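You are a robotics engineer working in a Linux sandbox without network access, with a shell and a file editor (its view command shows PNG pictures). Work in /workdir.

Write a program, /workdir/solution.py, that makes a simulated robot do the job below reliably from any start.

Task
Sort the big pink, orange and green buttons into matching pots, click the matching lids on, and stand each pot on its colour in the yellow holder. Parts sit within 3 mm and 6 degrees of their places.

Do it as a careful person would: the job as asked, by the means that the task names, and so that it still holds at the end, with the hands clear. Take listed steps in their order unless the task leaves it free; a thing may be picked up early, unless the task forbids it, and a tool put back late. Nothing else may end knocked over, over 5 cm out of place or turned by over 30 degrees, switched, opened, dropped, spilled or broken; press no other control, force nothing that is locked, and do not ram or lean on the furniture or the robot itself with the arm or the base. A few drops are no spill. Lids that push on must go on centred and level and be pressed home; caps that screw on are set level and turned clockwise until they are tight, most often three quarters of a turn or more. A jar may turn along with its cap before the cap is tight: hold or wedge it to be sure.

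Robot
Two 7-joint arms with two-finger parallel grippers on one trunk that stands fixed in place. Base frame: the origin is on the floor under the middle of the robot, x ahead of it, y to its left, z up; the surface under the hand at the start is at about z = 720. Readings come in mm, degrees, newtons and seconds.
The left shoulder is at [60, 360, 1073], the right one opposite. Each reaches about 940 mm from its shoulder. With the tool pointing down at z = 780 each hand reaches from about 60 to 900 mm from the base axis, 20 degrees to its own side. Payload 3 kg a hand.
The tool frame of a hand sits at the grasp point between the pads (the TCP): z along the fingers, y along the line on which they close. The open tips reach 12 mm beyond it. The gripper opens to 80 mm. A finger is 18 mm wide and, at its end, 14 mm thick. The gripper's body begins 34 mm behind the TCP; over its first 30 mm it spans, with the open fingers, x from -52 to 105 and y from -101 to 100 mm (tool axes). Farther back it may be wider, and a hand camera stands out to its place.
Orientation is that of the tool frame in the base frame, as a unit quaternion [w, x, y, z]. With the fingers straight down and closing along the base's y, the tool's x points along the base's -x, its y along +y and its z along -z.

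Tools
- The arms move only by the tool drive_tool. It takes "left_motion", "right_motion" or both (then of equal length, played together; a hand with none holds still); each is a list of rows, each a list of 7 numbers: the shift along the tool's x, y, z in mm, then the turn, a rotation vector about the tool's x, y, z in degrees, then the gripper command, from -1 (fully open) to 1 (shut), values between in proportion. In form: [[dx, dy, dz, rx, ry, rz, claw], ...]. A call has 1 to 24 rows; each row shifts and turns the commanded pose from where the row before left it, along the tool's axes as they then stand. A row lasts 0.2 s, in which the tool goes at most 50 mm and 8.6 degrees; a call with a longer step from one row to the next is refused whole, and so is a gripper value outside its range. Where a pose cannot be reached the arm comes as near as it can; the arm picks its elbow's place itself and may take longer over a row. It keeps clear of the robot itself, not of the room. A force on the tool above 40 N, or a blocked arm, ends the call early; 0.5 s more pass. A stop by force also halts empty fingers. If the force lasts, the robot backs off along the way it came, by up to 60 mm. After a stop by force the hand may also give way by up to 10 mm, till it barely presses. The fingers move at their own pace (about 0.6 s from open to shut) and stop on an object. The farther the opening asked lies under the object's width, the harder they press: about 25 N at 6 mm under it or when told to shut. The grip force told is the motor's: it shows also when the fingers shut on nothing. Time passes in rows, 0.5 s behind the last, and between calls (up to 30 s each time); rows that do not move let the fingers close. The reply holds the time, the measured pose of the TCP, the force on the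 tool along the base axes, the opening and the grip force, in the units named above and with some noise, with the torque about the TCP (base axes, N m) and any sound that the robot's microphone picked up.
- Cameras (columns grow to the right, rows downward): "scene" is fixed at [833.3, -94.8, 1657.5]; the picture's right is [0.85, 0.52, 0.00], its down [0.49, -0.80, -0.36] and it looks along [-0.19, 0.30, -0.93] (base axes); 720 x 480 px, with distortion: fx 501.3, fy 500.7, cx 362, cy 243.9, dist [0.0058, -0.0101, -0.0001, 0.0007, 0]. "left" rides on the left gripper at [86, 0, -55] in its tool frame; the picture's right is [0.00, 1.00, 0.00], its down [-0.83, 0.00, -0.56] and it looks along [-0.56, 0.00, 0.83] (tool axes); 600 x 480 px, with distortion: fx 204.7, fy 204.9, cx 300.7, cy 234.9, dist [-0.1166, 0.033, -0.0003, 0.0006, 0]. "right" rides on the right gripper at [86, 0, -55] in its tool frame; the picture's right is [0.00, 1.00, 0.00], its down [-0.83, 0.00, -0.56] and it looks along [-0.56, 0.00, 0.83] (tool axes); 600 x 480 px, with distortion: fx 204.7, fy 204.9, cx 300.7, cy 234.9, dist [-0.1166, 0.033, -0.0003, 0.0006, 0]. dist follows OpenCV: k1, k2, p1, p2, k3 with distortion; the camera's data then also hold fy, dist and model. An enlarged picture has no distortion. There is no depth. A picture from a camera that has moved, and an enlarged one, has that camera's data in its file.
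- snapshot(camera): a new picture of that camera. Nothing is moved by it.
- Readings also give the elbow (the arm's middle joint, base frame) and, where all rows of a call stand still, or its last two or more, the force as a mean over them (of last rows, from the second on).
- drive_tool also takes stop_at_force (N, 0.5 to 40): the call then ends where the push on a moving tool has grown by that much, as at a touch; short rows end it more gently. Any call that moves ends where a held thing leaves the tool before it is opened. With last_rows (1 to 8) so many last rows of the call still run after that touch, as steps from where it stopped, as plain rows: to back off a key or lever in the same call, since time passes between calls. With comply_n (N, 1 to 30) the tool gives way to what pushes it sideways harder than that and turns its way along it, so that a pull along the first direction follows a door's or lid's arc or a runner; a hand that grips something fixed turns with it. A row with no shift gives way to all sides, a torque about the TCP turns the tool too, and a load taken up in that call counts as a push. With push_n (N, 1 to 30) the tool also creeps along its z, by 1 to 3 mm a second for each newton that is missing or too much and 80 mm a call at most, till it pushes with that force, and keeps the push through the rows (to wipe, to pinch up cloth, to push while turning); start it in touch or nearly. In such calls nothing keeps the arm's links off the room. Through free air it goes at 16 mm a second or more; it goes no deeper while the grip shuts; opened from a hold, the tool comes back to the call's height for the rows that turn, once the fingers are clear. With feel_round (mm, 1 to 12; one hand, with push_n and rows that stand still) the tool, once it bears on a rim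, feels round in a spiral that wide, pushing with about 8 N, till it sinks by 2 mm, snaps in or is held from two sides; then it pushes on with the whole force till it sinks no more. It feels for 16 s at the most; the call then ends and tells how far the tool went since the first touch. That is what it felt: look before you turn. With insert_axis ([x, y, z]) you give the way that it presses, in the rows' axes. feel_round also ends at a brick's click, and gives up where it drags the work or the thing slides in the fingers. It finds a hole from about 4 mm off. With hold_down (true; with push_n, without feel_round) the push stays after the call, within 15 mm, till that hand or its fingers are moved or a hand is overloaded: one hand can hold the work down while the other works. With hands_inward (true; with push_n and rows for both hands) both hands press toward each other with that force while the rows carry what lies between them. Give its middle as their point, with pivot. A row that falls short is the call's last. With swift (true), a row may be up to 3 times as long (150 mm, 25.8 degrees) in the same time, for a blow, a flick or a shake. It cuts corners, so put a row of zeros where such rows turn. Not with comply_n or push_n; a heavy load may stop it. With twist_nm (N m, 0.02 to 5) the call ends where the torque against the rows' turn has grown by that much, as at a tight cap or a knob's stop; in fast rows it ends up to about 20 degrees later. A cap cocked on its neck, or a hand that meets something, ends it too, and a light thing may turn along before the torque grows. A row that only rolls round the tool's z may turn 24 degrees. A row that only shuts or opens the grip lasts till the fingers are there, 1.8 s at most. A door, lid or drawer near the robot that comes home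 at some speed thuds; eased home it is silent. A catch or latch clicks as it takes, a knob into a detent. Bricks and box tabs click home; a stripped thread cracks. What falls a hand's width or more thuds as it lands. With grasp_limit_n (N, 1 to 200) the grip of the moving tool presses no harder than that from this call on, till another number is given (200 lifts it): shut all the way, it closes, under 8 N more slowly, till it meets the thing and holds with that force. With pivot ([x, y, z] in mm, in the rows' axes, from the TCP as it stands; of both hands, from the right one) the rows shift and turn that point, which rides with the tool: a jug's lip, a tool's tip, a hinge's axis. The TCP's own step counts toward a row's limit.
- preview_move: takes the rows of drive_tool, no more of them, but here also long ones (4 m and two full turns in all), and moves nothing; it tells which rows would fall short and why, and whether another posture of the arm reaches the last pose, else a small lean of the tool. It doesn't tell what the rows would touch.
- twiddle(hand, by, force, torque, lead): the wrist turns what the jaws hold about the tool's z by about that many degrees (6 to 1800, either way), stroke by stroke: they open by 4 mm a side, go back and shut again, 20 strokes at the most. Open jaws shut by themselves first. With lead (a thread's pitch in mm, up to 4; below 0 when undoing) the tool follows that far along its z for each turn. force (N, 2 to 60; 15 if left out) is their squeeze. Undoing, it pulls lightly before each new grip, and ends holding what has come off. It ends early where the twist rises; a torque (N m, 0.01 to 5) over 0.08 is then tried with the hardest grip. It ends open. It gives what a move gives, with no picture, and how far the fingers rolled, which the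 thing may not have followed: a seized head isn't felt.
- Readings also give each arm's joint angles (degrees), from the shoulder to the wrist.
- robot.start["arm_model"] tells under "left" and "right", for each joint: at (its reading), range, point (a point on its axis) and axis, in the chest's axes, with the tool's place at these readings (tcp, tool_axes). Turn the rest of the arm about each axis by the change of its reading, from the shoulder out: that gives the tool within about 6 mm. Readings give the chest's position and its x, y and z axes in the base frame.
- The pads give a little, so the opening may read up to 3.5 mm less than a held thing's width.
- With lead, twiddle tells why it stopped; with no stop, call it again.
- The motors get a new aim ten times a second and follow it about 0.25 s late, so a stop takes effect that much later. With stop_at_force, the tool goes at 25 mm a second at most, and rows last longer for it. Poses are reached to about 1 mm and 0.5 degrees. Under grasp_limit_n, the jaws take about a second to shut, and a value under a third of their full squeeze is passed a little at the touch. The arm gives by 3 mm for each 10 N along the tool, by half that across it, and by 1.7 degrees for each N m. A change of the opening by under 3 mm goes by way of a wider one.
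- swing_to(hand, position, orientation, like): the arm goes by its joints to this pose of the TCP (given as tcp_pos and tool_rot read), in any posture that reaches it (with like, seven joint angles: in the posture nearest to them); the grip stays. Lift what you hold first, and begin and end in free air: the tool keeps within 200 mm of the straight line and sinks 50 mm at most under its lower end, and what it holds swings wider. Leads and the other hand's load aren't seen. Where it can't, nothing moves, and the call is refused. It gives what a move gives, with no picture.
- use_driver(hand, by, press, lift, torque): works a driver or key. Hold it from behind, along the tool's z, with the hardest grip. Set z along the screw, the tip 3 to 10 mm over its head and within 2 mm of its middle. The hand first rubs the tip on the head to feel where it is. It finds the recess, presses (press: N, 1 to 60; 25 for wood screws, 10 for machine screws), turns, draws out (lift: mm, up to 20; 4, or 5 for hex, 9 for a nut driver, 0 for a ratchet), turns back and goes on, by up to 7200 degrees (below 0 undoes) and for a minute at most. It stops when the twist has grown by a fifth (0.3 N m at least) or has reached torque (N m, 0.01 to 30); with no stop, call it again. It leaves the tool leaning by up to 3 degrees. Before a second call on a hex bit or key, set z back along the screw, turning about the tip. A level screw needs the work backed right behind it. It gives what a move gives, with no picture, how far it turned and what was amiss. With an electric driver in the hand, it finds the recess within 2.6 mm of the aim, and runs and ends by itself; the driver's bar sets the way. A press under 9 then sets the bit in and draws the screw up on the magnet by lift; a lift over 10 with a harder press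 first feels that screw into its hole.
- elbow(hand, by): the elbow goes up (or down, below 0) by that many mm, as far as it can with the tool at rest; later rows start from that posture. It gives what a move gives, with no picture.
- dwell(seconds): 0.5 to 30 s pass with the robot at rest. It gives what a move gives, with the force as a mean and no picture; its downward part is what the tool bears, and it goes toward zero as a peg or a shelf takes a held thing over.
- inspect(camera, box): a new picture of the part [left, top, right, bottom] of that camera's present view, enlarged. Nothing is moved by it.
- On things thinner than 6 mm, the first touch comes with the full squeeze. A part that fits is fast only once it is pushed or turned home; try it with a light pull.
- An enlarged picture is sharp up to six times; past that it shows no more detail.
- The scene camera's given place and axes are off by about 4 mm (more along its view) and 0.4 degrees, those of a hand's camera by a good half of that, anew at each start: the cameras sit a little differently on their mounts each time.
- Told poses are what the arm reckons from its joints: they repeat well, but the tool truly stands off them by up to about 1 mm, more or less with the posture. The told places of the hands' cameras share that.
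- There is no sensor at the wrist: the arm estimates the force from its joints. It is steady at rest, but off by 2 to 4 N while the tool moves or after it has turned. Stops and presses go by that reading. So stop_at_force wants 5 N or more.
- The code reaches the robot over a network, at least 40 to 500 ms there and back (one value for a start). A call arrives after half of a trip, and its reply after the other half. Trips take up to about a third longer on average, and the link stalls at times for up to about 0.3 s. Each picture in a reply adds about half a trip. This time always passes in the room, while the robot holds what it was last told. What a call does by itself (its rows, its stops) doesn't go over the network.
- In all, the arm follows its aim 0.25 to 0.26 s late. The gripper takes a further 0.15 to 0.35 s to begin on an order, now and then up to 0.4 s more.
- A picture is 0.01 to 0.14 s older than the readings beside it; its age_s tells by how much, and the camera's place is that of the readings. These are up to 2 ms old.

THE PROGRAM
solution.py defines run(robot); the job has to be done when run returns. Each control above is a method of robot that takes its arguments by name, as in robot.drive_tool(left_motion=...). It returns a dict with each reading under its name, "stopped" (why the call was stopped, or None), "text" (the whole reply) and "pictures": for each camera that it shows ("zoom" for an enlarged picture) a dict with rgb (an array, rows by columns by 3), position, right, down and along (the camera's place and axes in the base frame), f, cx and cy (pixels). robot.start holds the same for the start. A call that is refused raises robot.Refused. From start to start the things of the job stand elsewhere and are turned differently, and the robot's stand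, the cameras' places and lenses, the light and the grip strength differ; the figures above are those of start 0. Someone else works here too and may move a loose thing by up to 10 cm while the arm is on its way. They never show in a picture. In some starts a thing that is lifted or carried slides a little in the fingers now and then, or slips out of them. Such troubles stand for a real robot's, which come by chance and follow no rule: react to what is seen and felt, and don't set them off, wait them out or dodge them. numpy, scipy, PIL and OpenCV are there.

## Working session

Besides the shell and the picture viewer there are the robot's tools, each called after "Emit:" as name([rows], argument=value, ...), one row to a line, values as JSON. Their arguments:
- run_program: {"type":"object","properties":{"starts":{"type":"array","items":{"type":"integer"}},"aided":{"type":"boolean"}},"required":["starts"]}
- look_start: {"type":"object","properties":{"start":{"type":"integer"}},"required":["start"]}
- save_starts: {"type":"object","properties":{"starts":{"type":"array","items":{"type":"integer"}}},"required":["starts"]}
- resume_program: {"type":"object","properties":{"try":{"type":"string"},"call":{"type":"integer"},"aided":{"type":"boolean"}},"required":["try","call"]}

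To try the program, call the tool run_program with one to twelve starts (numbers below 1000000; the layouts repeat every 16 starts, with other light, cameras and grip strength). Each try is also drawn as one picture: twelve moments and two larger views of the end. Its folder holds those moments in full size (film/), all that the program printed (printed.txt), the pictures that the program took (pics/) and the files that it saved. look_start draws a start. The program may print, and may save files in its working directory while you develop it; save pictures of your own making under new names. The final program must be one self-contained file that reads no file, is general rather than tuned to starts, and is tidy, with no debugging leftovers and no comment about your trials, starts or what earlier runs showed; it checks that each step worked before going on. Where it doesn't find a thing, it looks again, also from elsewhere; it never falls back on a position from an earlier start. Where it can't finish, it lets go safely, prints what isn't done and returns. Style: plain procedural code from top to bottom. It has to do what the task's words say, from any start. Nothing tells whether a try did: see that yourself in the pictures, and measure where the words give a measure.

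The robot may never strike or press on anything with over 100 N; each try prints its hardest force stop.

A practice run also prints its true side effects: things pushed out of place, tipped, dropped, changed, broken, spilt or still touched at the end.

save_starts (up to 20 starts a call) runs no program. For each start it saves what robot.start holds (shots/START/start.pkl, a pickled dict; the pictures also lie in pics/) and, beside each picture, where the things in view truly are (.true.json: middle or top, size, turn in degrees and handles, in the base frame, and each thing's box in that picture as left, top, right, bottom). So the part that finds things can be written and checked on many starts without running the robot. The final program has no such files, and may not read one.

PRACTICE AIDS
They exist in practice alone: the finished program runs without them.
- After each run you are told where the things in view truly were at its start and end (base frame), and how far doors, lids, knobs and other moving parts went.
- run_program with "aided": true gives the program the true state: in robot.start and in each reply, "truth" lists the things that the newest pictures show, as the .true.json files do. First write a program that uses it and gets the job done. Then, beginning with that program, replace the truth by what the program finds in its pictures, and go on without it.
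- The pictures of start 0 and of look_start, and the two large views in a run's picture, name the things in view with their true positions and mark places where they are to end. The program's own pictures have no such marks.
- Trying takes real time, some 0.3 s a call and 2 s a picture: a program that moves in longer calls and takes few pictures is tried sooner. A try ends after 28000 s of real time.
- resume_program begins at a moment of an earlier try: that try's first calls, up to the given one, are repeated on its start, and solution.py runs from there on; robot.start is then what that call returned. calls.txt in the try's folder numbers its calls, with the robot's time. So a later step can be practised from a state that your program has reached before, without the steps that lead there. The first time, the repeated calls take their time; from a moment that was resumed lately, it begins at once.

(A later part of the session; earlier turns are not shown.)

```bash
cd /workdir && sed -n 1,480p solution.py
```

```text
"""Sort the coloured buttons into their pots, click the lids on and stand the pots in the holder."""
import itertools
from collections import Counter

import cv2
import numpy as np
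from scipy import ndimage
from scipy.optimize import least_squares
from scipy.spatial.transform import Rotation

TABLE = 720.0
HANDS = ("left", "right")
SIDE = {"left": 1, "right": -1}
COLOURS = ("pink", "orange", "green")
HUES = {"pink": (333, 22), "orange": (24, 12), "green": (145, 35), "yellow": (48, 10)}
# How much red, green and blue count where the edge of each colour is sought.
CONTRAST = {"pink": (0.15, 1, 0.3), "orange": (0.15, 0.5, 1), "green": (1, 0.3, 0.3), "holder": (1, 1, 0.3)}

# A "pot" is open, a "closed" one has its lid on and a "stood" one is in a "hole" of the holder.
RADIUS = {"button": 14.0, "lid": 25.2, "pot": 22.0, "closed": 25.2, "stood": 25.2, "hole": 23.0}
HEIGHT = {"button": 7.5, "lid": 10.0, "pot": 31.0, "closed": 34.0, "stood": 39.0, "hole": 21.0}
HOLDER_SIZE = (202.0, 62.0)
HOLE_PITCH = 68.0
TRAY_SIZE = (227.0, 167.0)
TRAY_FLOOR, POT_FLOOR, HOLE_FLOOR = 4.0, 4.0, 5.0
EYELET_PITCH = 6.0
# The heights taken for rims and for other things on the table, and the tilt that still counts as level.
LOW, TALL = 15.0, 44.0
LEVEL = 7.0

# The circles that bound a thing's colour: radius, height, the part that does so (1 facing the
# camera, -1 facing away, 0 all round) and the side that the colour is on (1 inside, -1 outside).
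RINGS = {
    "button": [(13.8, 0.3, 1, 1), (13.8, 7.0, -1, 1)],
    "lid": [(25.2, 0.0, 1, 1), (25.0, 9.5, -1, 1)],
    "pot": [(22.0, 2.0, 1, 1), (22.0, 19.6, 1, -1)],
    "closed": [(22.0, 2.0, 1, 1), (25.0, 33.5, -1, 1)],
    "stood": [(25.0, 38.5, -1, 1)],
    "hole": [(22.9, 20.8, 0, -1)],
}

# The part of the table's plane that is mapped, in square cells.
CELL = 2.0
CORNER = np.array([400.0, -460.0])
GRID = np.stack(np.meshgrid(np.arange(400, 1000, CELL), np.arange(-460, 600, CELL), indexing="ij"), -1)


def unit(v):
    return v / (np.linalg.norm(v, axis=-1, keepdims=True) + 1e-9)


def gap(a, b):
    """Distance seen from above."""
    return np.linalg.norm(np.asarray(a)[..., :2] - np.asarray(b)[..., :2], axis=-1)


# ---------------------------------------------------------------- pictures

def prepare(raw, hand, rows=None):
    """A picture's first rows with its camera's data and, for each colour, how strongly each pixel shows it."""
    rgb = cv2.GaussianBlur(raw["rgb"].astype(np.float32), (0, 0), 0.7)
    some = rgb[::4, ::4].reshape(-1, 3) + 1
    pale = some[some.min(1) > 0.65 * some.max(1)]
    white = np.median(pale[pale.sum(1) >= np.median(pale.sum(1))], axis=0) if len(pale) else np.full(3, 170.0)
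    rgb = rgb[:rows] / white.astype(np.float32)
    hue, saturation, value = cv2.split(cv2.cvtColor(rgb, cv2.COLOR_RGB2HSV))
    chroma = saturation * value
    vivid = np.clip((chroma / (value + 0.12) - 0.14) / 0.4, 0, 1)
    pic = {"hand": hand, "rgb": rgb, "eye": np.array(raw["position"], float),
           "axes": np.array([raw["right"], raw["down"], raw["along"]], float),
           "focal": np.array([raw["f"], raw.get("fy", raw["f"])]), "centre": np.array([raw["cx"], raw["cy"]]),
           "dist": np.array(raw.get("dist", np.zeros(5)), float), "size": np.array(hue.shape[::-1])}
    for colour, (middle, width) in HUES.items():
        off = np.abs((hue - middle + 180) % 360 - 180)
        pic[colour] = vivid * np.clip((width - off) / 6 + 0.5, 0, 1)
    pic["holder"] = chroma * np.clip((hue - 30) / 14, 0, 1) * np.clip((75 - hue) / 15, 0, 1) * 2
    return pic


def remount(pic, mount):
    """The picture with its camera shifted and turned, in its own axes, by mount."""
    turn = Rotation.from_rotvec(mount[3:], degrees=True).as_matrix()
    return {**pic, "eye": pic["eye"] + mount[:3] @ pic["axes"], "axes": turn.T @ pic["axes"]}


def project(pic, points):
    local = (points - pic["eye"]) @ pic["axes"].T
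    x, y = np.moveaxis(np.clip(local[..., :2] / np.maximum(local[..., 2:], 1), -9, 9), -1, 0)
    k1, k2, p1, p2, k3 = pic["dist"]
    r = x * x + y * y
    bent = [x * k + 2 * p1 * x * y + p2 * (r + 2 * x * x), y * k + p1 * (r + 2 * y * y) + 2 * p2 * x * y]
    return np.stack(bent, -1) * pic["focal"] + pic["centre"]


def back_project(pic, pixels, z):
    """The points at height z that these pixels show."""
    flat = (np.asarray(pixels, float).reshape(-1, 1, 2) - pic["centre"]) / pic["focal"]
    flat = cv2.undistortPointsIter(flat, np.eye(3), pic["dist"], None, None, (cv2.TERM_CRITERIA_COUNT, 20, 0))
    rays = flat[:, 0] @ pic["axes"][:2] + pic["axes"][2]
    return pic["eye"] + rays * ((z - pic["eye"][2]) / np.minimum(rays[:, 2], -1e-3))[:, None]


def sample(image, pixels):
    where = np.clip(pixels, -9, 9999).astype(np.float32).reshape(-1, pixels.shape[-2], 2)
    return cv2.remap(image, where, None, cv2.INTER_LINEAR).reshape(pixels.shape[:-1] + image.shape[2:])


def in_view(pic, pixels):
    return ((pixels >= 0) & (pixels <= pic["size"] - 1)).all(-1)


def slant(pic, points):
    """How far from straight down the camera sees these points, in degrees."""
    return np.degrees(np.arctan2(gap(points, pic["eye"]), pic["eye"][2] - points[..., 2]))


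# ---------------------------------------------------------------- round things

def axes_of(pose):
    """A pose is the middle of a thing's foot and its tilt about x and y."""
    return Rotation.from_rotvec([pose[3], pose[4], 0], degrees=True).as_matrix()


def placed(local, pose):
    return local @ axes_of(pose).T + pose[:3]


def tilt(pose):
    return np.hypot(*pose[3:])


def footprint(thing, spare):
    """The cells of the grid that a thing covers."""
    half, angle = HEIGHT[thing["kind"]] / 2, np.radians(tilt(thing["pose"]))
    radius = np.hypot(RADIUS[thing["kind"]], half * np.sin(angle))
    return gap(GRID, placed([0, 0, half], thing["pose"])) < radius + spare


def outline(pic, kind, pose):
    """The points of a thing that bound its colour in a picture, their pixels and the way out of the colour."""
    angles = np.linspace(0, 2 * np.pi, 60, endpoint=False)
    out = np.stack([np.cos(angles), np.sin(angles), 0 * angles], 1)
    eye, points, tangents = (pic["eye"] - pose[:3]) @ axes_of(pose), [], []
    for radius, height, part, inside in RINGS[kind]:
        ring = out * radius + [0, 0, height]
        above = 1 if eye[2] > height else -1
        facing = above * (out * unit(eye - ring)).sum(1)
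        keep = part * facing >= (0.18 if part == 1 and kind in ("pot", "closed") else 0)
        points.append(ring[keep])
        tangents.append(np.cross([0, 0, above * inside], out[keep]))
    points, tangents = np.vstack(points), np.vstack(tangents)
    pixels = project(pic, placed(points, pose))
    along = unit(project(pic, placed(points + 0.1 * tangents, pose)) - pixels)
    return points, pixels, np.stack([-along[:, 1], along[:, 0]], 1)


def trace(pic, kind, colour, pose, reach):
    """Where the colour ends within reach (mm) of each point of the outline; None if it is out of view."""
    points, pixels, normals = outline(pic, kind, pose)
    if len(points) < 24:
        return None
    shown = in_view(pic, pixels)
    if shown.mean() < 0.8:
        return None
    points, pixels, normals = points[shown], pixels[shown], normals[shown]
    scale = pic["focal"][0] / max((pose[:3] - pic["eye"]) @ pic["axes"][2], 20)
    steps = np.arange(-np.ceil(reach * scale) - 3, np.ceil(reach * scale) + 3.1, 0.25)
    lines = pixels[:, None] + steps[:, None] * normals[:, None]
    layer = "holder" if kind == "hole" else colour
    tint = sample(pic[layer], lines)
    fall = -ndimage.gaussian_filter1d(tint, 10, order=1, mode="nearest") * 25
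    light = sample(pic["rgb"], lines) ** 2.2 * CONTRAST[layer]
    change = np.linalg.norm(ndimage.gaussian_filter1d(light, 2, axis=1, order=1, mode="nearest"), axis=2)
    offset = steps[(change * np.clip(1.4 * fall / (fall.max(1, keepdims=True) + 1e-3), 0, 1)).argmax(1)]
    return {"points": points, "normals": normals / scale, "found": pixels + offset[:, None] * normals,
            "clear": (fall.max(1) > 0.12) & (np.abs(offset) < steps[-1])}


def misfit(pic, edge, pose):
    """How far each point of the outline lies off the traced edge, in mm."""
    return ((project(pic, placed(edge["points"], pose)) - edge["found"]) * edge["normals"]).sum(1)


def match(pic, kind, colour, pose, within=1.2):
    """The share of the outline that the picture bears out; NaN if it is out of view."""
    edge = trace(pic, kind, colour, pose, 2 * within)
    return np.nan if edge is None else np.mean(edge["clear"] & (np.abs(misfit(pic, edge, pose)) < within))


def fit(pics, kind, colour, pose, free=2, reaches=(6, 4, 2, 1.5)):
    """Change the first few (free) numbers of a pose till the outline lies on the edge of the colour."""
    pose = np.array(pose, float)
    for reach in reaches:
        slopes, errors = [np.eye(free) * 0.1], [np.zeros(free)]
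        for pic in pics:
            edge = trace(pic, kind, colour, pose, reach)
            if edge is not None:
                error = misfit(pic, edge, pose)
                slope = [(misfit(pic, edge, pose + 0.1 * np.eye(5)[i]) - error) / 0.1 for i in range(free)]
                slopes.append(np.transpose(slope)[edge["clear"]])
                errors.append(error[edge["clear"]])
        slopes, errors, step = np.vstack(slopes), np.concatenate(errors), np.zeros(free)
        for spread in reach * np.array([2, 0.5, 0.3, 0.3]):
            weight = 1 / np.hypot(1, (errors + slopes @ step) / spread)
            step = np.linalg.lstsq(slopes * weight[:, None], -errors * weight, rcond=None)[0]
        pose[:free] += step
    return pose


def candidates(pics, kind, colour):
    """Places on the table for which the edges of the colour vote as the foot of such a thing."""
    votes = np.zeros(GRID.shape[:2], np.float32)
    for pic in pics:
        mask = (pic[colour] > 0.4).astype(np.uint8)
        loops = [c[:, 0].astype(float) for c in cv2.findContours(mask, cv2.RETR_EXTERNAL, cv2.CHAIN_APPROX_NONE)[0]]
        loops = [ndimage.gaussian_filter1d(c, 2, axis=0, mode="wrap") for c in loops if len(c) > 30]
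        if not loops:
            continue
        for radius, height, part, inside in RINGS[kind]:
            here = back_project(pic, np.vstack(loops), TABLE + 1 + height)
            ahead = back_project(pic, np.vstack([np.roll(c, -1, 0) for c in loops]), TABLE + 1 + height) - here
            out = unit(np.cross(ahead, [0, 0, inside]))
            cells = np.rint(((here - radius * out)[:, :2] - CORNER) / CELL).astype(int)
            keep = (part * ((pic["eye"] - here) * out).sum(1) >= 0) & (slant(pic, here) < 55)
            keep &= ((cells >= 0) & (cells < votes.shape)).all(1)
            np.add.at(votes, tuple(cells[keep].T), np.linalg.norm(ahead[keep], axis=1) / (2 * np.pi * radius))
    votes = ndimage.gaussian_filter(votes, 1.5) * 14
    peaks = (votes == ndimage.maximum_filter(votes, 11)) & (votes > 0.15 * np.sqrt(len(pics)))
    return [np.array([x, y, TABLE, 0, 0]) for x, y in GRID[peaks]]


def views_of(pics, pose):
    return [pic for pic in pics if slant(pic, pose[:3]) < 56]


def examine(pics, kind, colour, pose, within=1.2, free=3):
    """Fit a thing to all pictures that show its place, and score how well they bear it out."""
    views = views_of(pics, pose)
    pose = fit(views, kind, colour, pose, free)
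    shares = np.array([match(pic, kind, colour, pose, within) for pic in views])
    shares = np.sort(shares[~np.isnan(shares)])
    score = shares[len(shares) // 3:].mean() if len(shares) >= 2 else 0
    return {"kind": kind, "colour": colour, "pose": pose, "score": score}


def overlap(a, b):
    """Whether two fits tell of the same thing; what lies in a hole or on a pot's rim is a thing of its own."""
    low, high = sorted((a, b), key=lambda thing: thing["pose"][2])
    on_rim = low["kind"] == "pot" and high["pose"][2] > low["pose"][2] + HEIGHT["pot"] - 4
    if on_rim or "hole" in (a["kind"], b["kind"]):
        return False
    return a["colour"] == b["colour"] and gap(a["pose"], b["pose"]) < 20


def find_things(pics, known, within=1.2):
    """The known things and the further buttons, lids and pots in these pictures; the best match wins a place."""
    found = [examine(pics, kind, colour, pose, within)
             for kind in ("button", "lid", "pot", "closed") for colour in COLOURS
             for pose in candidates(pics, kind, colour)]
    things = list(known)
    for thing in sorted(found, key=lambda t: 0.2 * (t["kind"] == "button") - t["score"]):
        if thing["score"] > 0.65 and not any(overlap(thing, other) for other in things):
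            things.append(thing)
    return things


def with_tilt(pics, thing):
    """The thing as lying aslant, if that fits clearly better."""
    if thing["score"] > 0.9 or thing["kind"] in ("pot", "stood"):
        return thing
    aslant = examine(pics, thing["kind"], thing["colour"], thing["pose"], free=5)
    return aslant if aslant["score"] > thing["score"] + 0.08 and tilt(aslant["pose"]) > LEVEL else thing


def from_above(pics, name, z, steepest=56):
    """Each picture's layer of that name, laid on the grid at height z; NaN where it does not see."""
    plane = np.dstack([GRID, np.full(GRID.shape[:2], z)])
    layers = []
    for pic in pics:
        pixels = project(pic, plane)
        shown = in_view(pic, pixels) & (slant(pic, plane) < steepest)
        layers.append(np.where(shown, sample(pic[name], pixels), np.nan))
    return np.array(layers)


def stray_patches(pics, known, colour, radius):
    """The two places in space where the pictures most agree on a colour that no known thing accounts for."""
    levels = TABLE + np.arange(4, 60, 4)
    shares = np.array([(layers > 0.3).sum(0) / np.maximum((layers >= 0).sum(0), 3)
                       for layers in (from_above(pics, colour, z) for z in levels)]) ** 2
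    for thing in known:
        if thing["colour"] == colour:
            top = thing["pose"][2] + HEIGHT[thing["kind"]] + 15 * (thing["kind"] not in ("pot", "hole"))
            shares[levels < top] *= ~footprint(thing, 3)
    shares = ndimage.gaussian_filter(shares, radius / np.array([8, 4, 4]), mode="constant")
    peaks = (shares == ndimage.maximum_filter(shares, 15)) & (shares > 0.1)
    best = np.argwhere(peaks)[np.argsort(-shares[peaks])[:2]]
    return [np.array([*GRID[row, column], levels[level]]) for level, row, column in best]


def find_astray(pics, known, kind, colour):
    """Seek a thing at any height and tilt; a list of the best match, or an empty one."""
    tilts = [(0, 0)] + [(by * np.cos(a), by * np.sin(a)) for by in (30, 58, 85) for a in np.radians(range(0, 360, 30))]
    found = []
    for middle, by in itertools.product(stray_patches(pics, known, colour, RADIUS[kind]), tilts):
        pose = np.array([*middle, *by])
        pose[:3] = placed([0, 0, -HEIGHT[kind] / 2], pose)
        thing = examine(pics, kind, colour, fit(views_of(pics, pose), kind, colour, pose, 3, (10, 8)), free=5)
        thing["pose"][3:] *= tilt(thing["pose"]) > LEVEL
        if tilt(thing["pose"]) < 95 and not any(overlap(thing, other) for other in known):
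            found.append(thing)
    least = 0.6 if kind == "button" else 0.5
    return sorted((thing for thing in found if thing["score"] > least), key=lambda thing: -thing["score"])[:1]


def outside_box(points, size, rounding):
    """How far points lie outside a rectangle with rounded corners about the origin; below 0 inside it."""
    over = np.abs(points) - np.array(size) / 2 + rounding
    return np.linalg.norm(np.maximum(over, 0), axis=-1) + np.minimum(over.max(-1), 0) - rounding


def box_frame(points, middle, along):
    """Points in the frame of a box with this middle and this long axis."""
    return (points - middle) @ np.array([[along[0], -along[1]], [along[1], along[0]]])


def best_place(layer, pattern):
    """Where a pattern, which gives weights to points in its own frame, fits a map best: score, middle, long axis."""
    patch = GRID[:151, :151] - GRID[75, 75]
    padded = np.pad(layer, 75).astype(np.float32)
    places = []
    for angle in np.radians(np.arange(0, 180, 1.0)):
        along = np.array([np.cos(angle), np.sin(angle)])
        weights = pattern(box_frame(patch, 0, along)).astype(np.float32)
        scores = cv2.matchTemplate(padded, weights / np.abs(weights).sum(), cv2.TM_CCORR)
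        places.append((scores.max(), GRID.reshape(-1, 2)[scores.argmax()], along))
    return max(places, key=lambda place: place[0])


def holder_pattern(points):
    outside = outside_box(points, HOLDER_SIZE, 1)
    from_holes = np.min([gap(points, [i * HOLE_PITCH, 0]) for i in (-1, 0, 1)], axis=0) - RADIUS["hole"]
    return np.clip(np.minimum(-outside, from_holes) / CELL, -1, 1) * (outside < 10)


def tray_pattern(points):
    return np.exp(-(outside_box(points, TRAY_SIZE, 15) / 2.5) ** 2)


def find_holes(pics, within=1.2):
    """The holder's three holes, each with the colour that shows in it; empty if the holder is not seen."""
    yellow = (from_above(pics, "yellow", TABLE + HEIGHT["hole"]) > 0.6).sum(0)
    shown = (sum(from_above(pics, colour, TABLE + HEIGHT["hole"]) for colour in COLOURS) < 0.5).sum(0)
    score, middle, along = best_place(2 * np.minimum(yellow / np.maximum(shown, 2), 1) ** 2 - 1, holder_pattern)
    if score < 0.4:
        return []
    holes = []
    for i in (-1, 0, 1):
        pose = np.array([*(middle + i * HOLE_PITCH * along), TABLE, 0, 0])
        hole = examine(pics, "hole", None, pose, within, free=2)
        holes.append(hole if hole["score"] > 0.75 else {**hole, "pose": pose})
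    tints = [{c: sum(sample(pic[c], project(pic, hole["pose"][None, :3] + [0, 0, 8]))[0]
                     for pic in views_of(pics, hole["pose"])) for c in COLOURS} for hole in holes]
    order = max(itertools.permutations(COLOURS), key=lambda cs: sum(t[c] for t, c in zip(tints, cs)))
    return [{**hole, "colour": colour} for hole, colour in zip(holes, order)]


def find_stood(pics, holes):
    """The pots that stand in the hole of their colour."""
    pots = [examine(pics, "stood", hole["colour"], hole["pose"]) for hole in holes]
    return [pot for pot, hole in zip(pots, holes)
            if pot["score"] > 0.6 and np.linalg.norm(pot["pose"] - hole["pose"]) < 6]


def calibrate(pics, things):
    """How each hand's camera sits on its mount: so that all its views of each thing agree."""
    sightings = []
    for pic in pics:
        rows = []
        for i, thing in enumerate(things):
            if slant(pic, thing["pose"][:3]) < 56:
                pose = fit([pic], thing["kind"], thing["colour"], thing["pose"])
                if match(pic, thing["kind"], thing["colour"], pose) > 0.8:
                    height = np.mean([ring[1] for ring in RINGS[thing["kind"]]])
                    rows.append([i, height, *project(pic, pose[:3] + [0, 0, height])])
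        if rows:
            sightings.append((pic, np.array(rows)))
    on_table = np.array([thing["kind"] != "button" for thing in things])

    def errors(values):
        mounts, places = values[:12].reshape(2, 6), values[12:].reshape(-1, 3)
        out = [(mounts / [2, 2, 2, 0.3, 0.3, 0.3]).ravel(), (places[:, 2] - TABLE) * np.where(on_table, 1, 0.05)]
        for pic, rows in sightings:
            points = places[rows[:, 0].astype(int)] + rows[:, 1:2] * [0, 0, 1]
            out.append((project(remount(pic, mounts[HANDS.index(pic["hand"])]), points) - rows[:, 2:]).ravel() / 0.5)
        return np.concatenate(out)

    start = np.concatenate([np.zeros(12)] + [thing["pose"][:3] for thing in things])
    return dict(zip(HANDS, least_squares(errors, start, loss="soft_l1").x[:12].reshape(2, 6)))


def stack_count(pic, pot):
    """How many buttons lie in a pot, from how far the top one's four eyelets are; 0 if none lies flat."""
    level = pot["pose"][:3] + [0, 0, POT_FLOOR + 2 * HEIGHT["button"] - 1]
    grid = np.stack(np.meshgrid(*[np.arange(-20, 20, 0.2)] * 2, [0], indexing="ij"), -1)[:, :, 0]
    light = np.log(sample(pic["rgb"], project(pic, grid + level)).max(2) + 0.05)
    bars = [bar.astype(np.uint8) for bar in (np.ones((1, 21)), np.ones((21, 1)), np.eye(15), np.eye(15)[::-1])]
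    spots = np.min([cv2.morphologyEx(light, cv2.MORPH_BLACKHAT, bar) for bar in bars], axis=0)
    spots = cv2.GaussianBlur(spots, (0, 0), 3)
    peaks = (spots == ndimage.maximum_filter(spots, 15)) & (spots > 0.15)
    eyelets = []
    for i in np.argsort(-spots[peaks])[:10]:
        weights = np.maximum(spots - spots[peaks][i] / 2, 0) * (gap(grid, grid[peaks][i]) < 2)
        eyelets.append(np.average(grid.reshape(-1, 3), axis=0, weights=weights.ravel()))
    for four in itertools.combinations(eyelets, 4):
        sides = np.sort([gap(a, b) for a, b in itertools.combinations(four, 2)]) / np.sqrt([1, 1, 1, 1, 2, 2])
        if sides.std() < 0.2 and abs(sides.mean() - EYELET_PITCH) < 0.8:
            return max(1, round(2 + (pic["eye"][2] - level[2]) * (1 - EYELET_PITCH / sides.mean()) / HEIGHT["button"]))
    return 0


def disc(radius):
    size = 2 * int(radius / CELL) + 1
    return cv2.getStructuringElement(cv2.MORPH_ELLIPSE, (size, size))


def lookup(layer, points, order=1):
    """A map's values under these points."""
    cells = np.moveaxis((np.asarray(points)[..., :2] - CORNER) / CELL, -1, 0)
    return ndimage.map_coordinates(layer, cells, order=order, mode="nearest")


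def find_tray(marks):
    """How far each cell lies outside the rim of the clear tray."""
    score, middle, along = best_place(marks, tray_pattern)
    return outside_box(box_frame(GRID, middle, along), TRAY_SIZE, 15) + (0 if score > 0.5 else np.inf)


def map_clutter(pics, things):
    """How high the other things stand: rims and edges count as low, anything solid as tall."""
    marked = []
    for pic in pics:
        grey = cv2.GaussianBlur(np.log(pic["rgb"].min(2) * 0.3 + pic["rgb"].mean(2) * 0.7 + 0.1), (0, 0), 0.8)
        edges = np.hypot(*np.gradient(grey - cv2.GaussianBlur(grey, (0, 0), 2.5)))
        faint = np.maximum(max(0.0055, 3.5 * np.quantile(edges, 0.25)), 0.3 * cv2.dilate(edges, np.ones((11, 11))))
        marked.append({**pic, "marks": np.maximum(edges / faint, 2 * (pic["rgb"].min(2) < 0.3)).astype(np.float32)})
    layers = from_above(marked, "marks", TABLE + LOW - 2, 60)
    marks = (layers > 1).sum(0) / np.maximum((layers >= 0).sum(0), 1)
    taken = cv2.morphologyEx((marks > 0.55).astype(np.uint8), cv2.MORPH_CLOSE, disc(4))
    for thing in things:
        taken[footprint(thing, 8)] = 0
    holder = outside_holder(things)
    taken[holder < 8] = 0
    tray = find_tray(marks)
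    taken[np.abs(tray) < 11] = 0
    labels, sizes = cv2.connectedComponentsWithStats(taken)[1:3]
    taken[sizes[labels, cv2.CC_STAT_AREA] < 12] = 0
    solid = cv2.dilate(cv2.erode(cv2.morphologyEx(taken, cv2.MORPH_CLOSE, disc(8)), disc(8)), disc(10))
    heights = np.where(solid, TALL, LOW * ((taken > 0) | (np.abs(tray + 1) < 3)))
    return np.where(holder < 0, HEIGHT["hole"], heights), tray


def outside_holder(things):
    """How far each cell lies outside the holder."""
    holes = [thing["pose"][:2] for thing in things if thing["kind"] == "hole"]
    return outside_box(box_frame(GRID, holes[1], unit(holes[2] - holes[0])), HOLDER_SIZE, 1)


# ---------------------------------------------------------------- moving the arms
# An aim is the place of the TCP, the heading (the way that the hand's camera faces) and the lean
# of the fingertips toward that heading. Leaning outward lengthens an arm's reach.

SHOULDER = {hand: np.array([60.0, 360.0 * SIDE[hand], 1073.0]) for hand in HANDS}
UPPER_ARM, FOREARM, ARM_SPAN = 327.0, 393.0, 714.0
WRIST_BEHIND, WRIST_ASIDE = 207.0, 88.0
TIP = 12.0
SAFE_Z = TABLE + TALL + 24
ROW_TIME = 0.2
```

```bash
cd /workdir && sed -n 480,860p solution.py
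```

```text
def tool_turn(aims):
    aims = np.asarray(aims)
    return Rotation.from_euler("ZY", np.stack([aims[..., 3], 180 - aims[..., 4]], -1), degrees=True)


def bearing(hand, places):
    out = np.asarray(places)[..., :2] - SHOULDER[hand][:2]
    return np.degrees(np.arctan2(out[..., 1], out[..., 0]))


def stretch(hand, aims):
    """How far the wrist is from the shoulder at these aims."""
    axis = tool_turn(aims).apply([0, 0, 1])
    out = aims[..., :3] - WRIST_BEHIND * axis - SHOULDER[hand]
    return np.hypot((out * axis).sum(-1), np.linalg.norm(np.cross(out, axis), axis=-1) - WRIST_ASIDE)


def wrist_bend(hand, aims):
    """By how many degrees the wrist is bent down at these aims; near none it would flip over."""
    axis, span = tool_turn(aims).apply([0, 0, 1]), np.minimum(stretch(hand, aims), ARM_SPAN)
    out = aims[..., :3] - WRIST_BEHIND * axis - SHOULDER[hand]
    lean = np.arctan2((axis[..., :2] * unit(out[..., :2])).sum(-1), -axis[..., 2])
    slope = np.arcsin((out[..., 2] - WRIST_ASIDE * np.sin(lean)) / span)
    elbow = np.arccos((span ** 2 + FOREARM ** 2 - UPPER_ARM ** 2) / (2 * span * FOREARM))
    return 78 + np.degrees(slope - elbow - lean)


def within_reach(hand, aim):
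    aim = np.array(aim, float)
    while stretch(hand, aim) > ARM_SPAN + 2:
        aim[:2] -= unit(aim[:2] - SHOULDER[hand][:2])
    return aim


def at_height(aim, z):
    return np.array([aim[0], aim[1], z, aim[3], aim[4]])


def measured(world, hand):
    w, x, y, z = world["reply"][hand + "_tool_rot"]
    return np.array(world["reply"][hand + "_tcp_pos"], float), Rotation.from_quat([x, y, z, w])


def height_of(world, hand):
    return world["reply"][hand + "_tcp_pos"][2]


def aim_of(world, hand):
    """The commanded pose as an aim, its heading counted the way the wrist has come."""
    at, (x, y, z) = world[hand]["at"], world[hand]["turn"].as_matrix().T
    ahead = bearing(hand, at)
    twist = ((np.degrees(np.arctan2(-y[0], y[1])) - ahead) * SIDE[hand] + 225) % 360 - 225
    return np.array([*at, ahead + twist * SIDE[hand], np.degrees(np.arctan2(-x[2], -z[2]))])


def miss(world, hand):
    """How far the tool is from its commanded pose, in mm and in degrees."""
    at, turn = measured(world, hand)
    return np.linalg.norm(at - world[hand]["at"]), np.degrees((turn.inv() * world[hand]["turn"]).magnitude())


def resume_from_reading(world, hand):
    world[hand]["at"], world[hand]["turn"] = measured(world, hand)


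def drive(world, steps, **options):
    """One call: each hand makes its steps (shift and turn) with its present opening."""
    motions = {hand + "_motion": [[*map(float, step), 1 - world[hand]["opening"] / 40] for step in steps[hand]]
               for hand in steps}
    world["reply"] = world["robot"].drive_tool(**motions, **options)
    world["heard"] += str(world["reply"].get("heard", ""))
    return not world["reply"]["stopped"]


def follow(world, paths, **options):
    """Drive the hands through their lists of aims, one to a row; False if they stop or fall short."""
    count = max(len(path) for path in paths.values())
    for first in range(0, count, 24):
        steps = {hand: [] for hand in paths}
        for hand, path in paths.items():
            arm = world[hand]
            for aim in (path + path[-1:] * (count - len(path)))[first:first + 24]:
                back, turn = arm["turn"].inv(), tool_turn(aim)
                steps[hand].append([*back.apply(aim[:3] - arm["at"]), *(back * turn).as_rotvec(degrees=True)])
                arm["at"], arm["turn"] = aim[:3], turn
        if not drive(world, steps, **options) or max(max(miss(world, hand)) for hand in paths) > 8:
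            for hand in paths:
                resume_from_reading(world, hand)
            return False
    return True


def path_to(world, hand, goals, speed):
    """The aims, one to a row, that lead through these goals."""
    path = [aim_of(world, hand)]
    for goal in goals:
        change = goal - path[-1]
        rows = max(1, np.linalg.norm(change[:3]) / (speed * ROW_TIME), np.hypot(*change[3:]) / 7.2)
        path += list(np.linspace(path[-1], goal, int(np.ceil(rows)) + 1)[1:])
    return [within_reach(hand, aim) for aim in path[1:]]


def move(world, hand, *goals, speed=200):
    """Go through these aims in straight lines and come to rest; False if the last is not reached."""
    path = path_to(world, hand, goals, speed)
    return follow(world, {hand: path + path[-1:]}) and gap(path[-1], goals[-1]) < 1.5


def settle(world, hand, within):
    """Take up most of what the tool stands off its commanded pose; False if it stays well off."""
    arm, aim = world[hand], aim_of(world, hand)
    for _ in range(2):
        shift, turn = miss(world, hand)
        if shift > within or turn > 0.6:
            resume_from_reading(world, hand)
            arm["at"] = 0.6 * arm["at"] + 0.4 * aim[:3]
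            move(world, hand, aim)
    return gap(measured(world, hand)[0], aim) < 3


def descend(world, hand, z, force, speed=20):
    """Go straight down to z, the last of the way slowly; False if the push grows by that force before."""
    aim = aim_of(world, hand)
    path = path_to(world, hand, [at_height(aim, min(z + 4, aim[2]))], speed)
    path += [at_height(aim, min(z + above, aim[2])) for above in (2.7, 1.6, 0.7, 0)]
    if follow(world, {hand: path}, stop_at_force=force):
        return True
    if "row's line" in world["reply"]["text"]:
        world[hand].update(at=np.array([*aim[:2], world[hand]["at"][2]]), turn=tool_turn(aim))
    return False


def set_opening(world, hand, opening):
    world[hand]["opening"] = opening
    drive(world, {hand: [np.zeros(6)]})


def rise(world, hand, z=SAFE_Z):
    aim = aim_of(world, hand)
    return aim[2] > z - 1 or move(world, hand, at_height(aim, min(aim[2] + 6, z)), at_height(aim, z), speed=100)


def wound_up(world, hand):
    joints = world["reply"][hand + "_joint angles"]
    return abs(joints[2]) > 100 or abs(joints[4]) > 120


def park(world, hand):
    """Take a hand out of the way; an arm that has wound itself up gets its first posture back."""
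    aim, place = aim_of(world, hand), np.array([600, 520 * SIDE[hand], TABLE + 200])
    arrived = gap(aim, place) < 20
    if not arrived:
        rise(world, hand, SAFE_Z + 30)
        arrived = move(world, hand, np.array([*place, aim[3] - bearing(hand, aim) + bearing(hand, place), 0]))
    if not arrived or wound_up(world, hand):
        x, y, z, w = tool_turn([*place, 0, 0]).as_quat().tolist()
        try:
            world["reply"] = world["robot"].swing_to(hand=hand, position=place.tolist(), orientation=[w, x, y, z],
                                                     like=list(world["robot"].start[hand + "_joint angles"]))
        except world["robot"].Refused:
            return
        resume_from_reading(world, hand)


def holding(world, hand):
    """Whether the fingers stand as wide as the thing that they should hold."""
    thing = world[hand]["held"]
    return thing is not None and -5 < world["reply"][hand + "_gripper_width"] - 2 * RADIUS[thing["kind"]] < 2


def note_grip(world, hand, pose):
    """Keep where the held thing sits in the tool's frame."""
    at, turn = measured(world, hand)
    world[hand]["foot"] = turn.inv().apply(pose[:3] - at)
    world[hand]["axis"] = turn.inv().apply(axes_of(pose)[:, 2])


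def held_pose(arm, at, turn):
    """The pose of the held thing for this pose of the tool."""
    axis = turn.apply(arm["axis"])
    turned = unit(np.cross([0, 0, 1], axis)) * np.degrees(np.arccos(np.clip(axis[2], -1, 1)))
    return np.array([*(at + turn.apply(arm["foot"])), *turned[:2]])


# ---------------------------------------------------------------- looking

FINGER_ROW = 285


def shell(kind, pose, spare=0.0):
    """Points round the foot and the top of a thing."""
    angles = np.linspace(0, 2 * np.pi, 24, endpoint=False)
    ring = (RADIUS[kind] + spare) * np.stack([np.cos(angles), np.sin(angles), 0 * angles], 1)
    return placed(np.vstack([ring, ring + [0, 0, HEIGHT[kind]]]), pose)


def camera_at(world, hand, at, turn):
    """The data of a hand's camera for this pose of the tool."""
    lens = world[hand]["lens"]
    camera = {**lens, "eye": at + turn.apply(lens["eye"]), "axes": turn.apply(lens["axes"])}
    return remount(camera, world["mounts"][hand])


def wide_picture(world, hand):
    """A picture of what shows above the fingers."""
    raw = world["robot"].snapshot(camera=hand)["pictures"][hand]
    return remount(prepare(raw, hand, FINGER_ROW), world["mounts"][hand])


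def close_picture(world, hand, points):
    """An enlarged picture that shows these points."""
    pixels = project(camera_at(world, hand, *measured(world, hand)), points)
    size = world[hand]["lens"]["size"]
    half = size * np.clip((np.ptp(pixels, axis=0) / size).max(), 0.25, 0.9) / 2
    middle = np.clip((pixels.min(0) + pixels.max(0)) / 2, half, size - half)
    box = np.rint([*(middle - half), *(middle + half)]).astype(int).tolist()
    raw = world["robot"].inspect(camera=hand, box=box)["pictures"]["zoom"]
    return remount(prepare(raw, hand), world["mounts"][hand])


def viewpoint(world, hand, aim, thing, slants=(30, 90)):
    """The aim nearest to this one from which a thing shows well, past the fingers and what they hold."""
    arm, turn = world[hand], tool_turn(aim)
    camera = camera_at(world, hand, aim[:3], turn)
    shifts = np.array(list(itertools.product(range(-80, 81, 8), range(-80, 81, 8), range(0, 61, 10))), float)
    points = shell(thing["kind"], thing["pose"], 4)
    if thing["kind"] == "pot":
        points = placed(outline(camera, "pot", thing["pose"])[0] * 1.15, thing["pose"])
        points = np.vstack([points, thing["pose"][:3] + [0, 0, HEIGHT["pot"]]])
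    free = np.ones(arm["lens"]["size"][::-1], np.float32)
    free[FINGER_ROW:] = 0
    if arm["held"]:
        hidden = project(camera, shell(arm["held"]["kind"], held_pose(arm, aim[:3], turn), 2))
        cv2.fillConvexPoly(free, cv2.convexHull(hidden.astype(np.int32)), 0)
    cost = np.linalg.norm(shifts * [1, 1, 1.5], axis=1)
    cost += 3000 * (1 - sample(free, project(camera, points - shifts[:, None]))).mean(1)
    cost += 50 * np.maximum(stretch(hand, aim + np.pad(shifts, ((0, 0), (0, 2)))) - ARM_SPAN, 0)
    if thing["kind"] != "hole":
        seen = slant(camera, thing["pose"][:3] - shifts)
        cost += 20 * np.abs(seen - np.clip(seen, *slants))
    return aim + np.pad(shifts[cost.argmin()], (0, 2))


def locate(pic, thing):
    """Bring a thing's place up to date from a close picture; False if it is not about where it was.

    Less of its outline need show if it has not moved.
    """
    kind, colour = thing["kind"], thing["colour"]
    poses = [fit([pic], kind, colour, thing["pose"], reaches=reaches) for reaches in ((7, 5, 3, 1.5, 1), (2.5, 1.5, 1))]
    scores = np.nan_to_num([match(pic, kind, colour, pose) for pose in poses])
    pose = poses[scores.argmax()]
    if scores.max() < (0.3 if gap(pose, thing["pose"]) < 2 and kind in ("button", "lid") else 0.5):
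        return False
    thing["pose"] = pose
    return True


def select(world, kind, colour=None):
    return [t for t in world["things"] if t["kind"] == kind and colour in (None, t["colour"])]


def sweep(world):
    """Pictures of the whole work place from both hands; each sweep stands a little elsewhere."""
    shift = (0, 1, -1)[world["sweeps"] % 3]
    world["sweeps"] += 1
    pics = []
    for hand in HANDS:
        park(world, hand)
    for x, twist, ys in ((580, 0, (380, 220, 60)), (680, -90, (0, 160, 320)), (760, -180, (380, 220, 60))):
        for pair in zip(ys, ys[::-1]):
            aims = {hand: np.array([x + 10 * shift, y * SIDE[hand] + 25 * shift, TABLE + 170 + 12 * shift,
                                    twist * SIDE[hand], 0]) for hand, y in zip(HANDS, pair)}
            paths = {hand: path_to(world, hand, [aims[hand]], 220) for hand in HANDS}
            follow(world, {hand: path + path[-1:] for hand, path in paths.items()})
            pics += [wide_picture(world, hand) for hand in HANDS]
    return pics


def missing(world):
    """The kind and colour of what should be there but is not seen."""
    lost = []
    for colour in COLOURS:
        count = {kind: len(select(world, kind, colour)) for kind in RADIUS}
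        if count["button"] + world["potted"][colour] < world["buttons"][colour]:
            lost.append(("button", colour))
        if count["pot"] > count["lid"]:
            lost.append(("lid", colour))
        if not count["pot"] + count["closed"] + count["stood"]:
            lost.append(("pot" if count["lid"] else "closed", colour))
    return lost


def survey(world):
    """Find everything anew; False if the holder is not seen."""
    pics, earlier = sweep(world), select(world, "hole")
    if not earlier:
        mounts = calibrate(pics, find_things(pics, [], 3) + find_holes(pics, 3))
        pics = [remount(pic, mounts[pic["hand"]]) for pic in pics]
        world["mounts"] = {hand: world["mounts"][hand] + mounts[hand] for hand in HANDS}
    holes = find_holes(pics)
    if not holes:
        return False
    if earlier:
        way = int(np.sign((holes[2]["pose"] - holes[0]["pose"]) @ (earlier[2]["pose"] - earlier[0]["pose"]))) or 1
        holes = [{**hole, "colour": before["colour"]} for hole, before in zip(holes[::way], earlier)]
    things = [with_tilt(pics, thing) for thing in find_things(pics, find_stood(pics, holes))] + holes
    world["things"] = things
    for kind, colour in missing(world):
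        things += find_astray(pics, things, kind, colour)
    world["clutter"], world["tray"] = map_clutter(pics, things)
    world["places"] += [thing["pose"][:2] for thing in things]
    hull = cv2.convexHull(np.rint((np.array(world["places"]) - CORNER) / CELL).astype(np.int32)[:, ::-1].copy())
    world["table"] = cv2.fillConvexPoly(np.zeros(GRID.shape[:2], np.uint8), hull, 1)
    return True


# ---------------------------------------------------------------- planning

LEANS = (0, 8, -8, 15, -15, -22, -29, -36)
# How far above a thing's foot it is gripped and the fingertips end, and how wide they open round it.
WAIST = {"button": 3.8, "lid": 5.0, "closed": 29.0}
GRIP_HEIGHT = {"button": 1.9, "lid": 2.2, "closed": 21.0}
OPENING = {"button": 37.0, "lid": 60.0, "closed": 60.0}
# How far above the foot of its pot or hole a thing's foot is let go.
SEAT = {"button": 32.5, "lid": 24.0, "closed": HOLE_FLOOR}
ENOUGH_ROOM = 1.5


def underside(opening):
    """Points on the underside of the hand in the tool's frame: fingers, body, bracket and camera."""
    finger = list(itertools.product(np.linspace(-9, 9, 5), opening / 2 + np.linspace(0, 15, 4), (TIP, -5)))
    finger += [(x, opening / 2 + y, z) for x in (-10, 0, 10) for y, z in ((20, -13), (26, -23))]
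    rest = list(itertools.product((-17, 0, 17), np.linspace(-101, 101, 17), [-34]))
    rest += [(x, y, z) for y in (-18, 0, 18) for x, z in ((-53, -42), (-35, -42), (70, -52), (87, -40), (105, -52))]
    return np.vstack([finger, np.multiply(finger, [1, -1, 1]), rest])


def distance_from(mask):
    """Each cell's distance from the masked ones; below 0 inside them."""
    mask = mask.astype(np.uint8)
    return CELL * (cv2.distanceTransform(1 - mask, cv2.DIST_L2, 0) - cv2.distanceTransform(mask, cv2.DIST_L2, 0) - 0.5)


def room_maps(world, *ignored):
    """For each height that something has, the distance from all that is at least so high."""
    heights = TABLE + world["clutter"]
    for thing in world["things"]:
        if not any(thing is other for other in ignored):
            under = footprint(thing, 1)
            heights[under] = np.maximum(heights[under], np.ceil(shell(thing["kind"], thing["pose"])[:, 2].max()))
    return [(z, distance_from(heights >= z)) for z in np.unique(heights) if z > TABLE]


def room(maps, aims, opening):
    """How far the hand stays from everything when it comes straight down to each of these aims."""
    points = underside(opening) @ tool_turn(aims).as_matrix().transpose(0, 2, 1) + aims[:, None, :3]
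    least = np.where(points[..., 2] < TABLE, -50.0, 50.0)
    for z, distance in maps:
        low = points[..., 2] < z + 1.5
        least[low] = np.minimum(least[low], lookup(distance, points[low]))
    return least.min(1)


def stances(world, maps, hand, thing, pose, lean):
    """The aims within reach for holding a thing in this pose: (merit, room, aim) each."""
    at = placed([0, 0, WAIST[thing["kind"]]], pose)
    at[2] -= WAIST[thing["kind"]] - GRIP_HEIGHT[thing["kind"]] + 4 * np.sin(np.radians(tilt(pose)))
    at[2] += TIP * np.cos(np.radians(lean)) + 9 * abs(np.sin(np.radians(lean)))
    aims = np.array([[*at, bearing(hand, at) + twist * SIDE[hand], lean] for twist in range(-192, 97, 6)])
    aims = aims[(stretch(hand, aims) < ARM_SPAN) & (wrist_bend(hand, aims) > 9)]
    if not len(aims):
        return []
    rooms = room(maps, aims, OPENING[thing["kind"]])
    merits = np.minimum(rooms, 8) + 0.1 * np.minimum(rooms, 20) - 30 * (rooms < ENOUGH_ROOM)
    merits -= 0.12 * abs(lean) + 0.25 * np.maximum(stretch(hand, aims) - ARM_SPAN + 16, 0)
    for failed in world[hand]["failed"]:
        merits -= 4 * (gap(aims, failed) < 15) * (np.abs(aims[:, 3] - failed[3]) < 25)
    return sorted(zip(merits, rooms, aims), key=lambda stance: -stance[0])
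```

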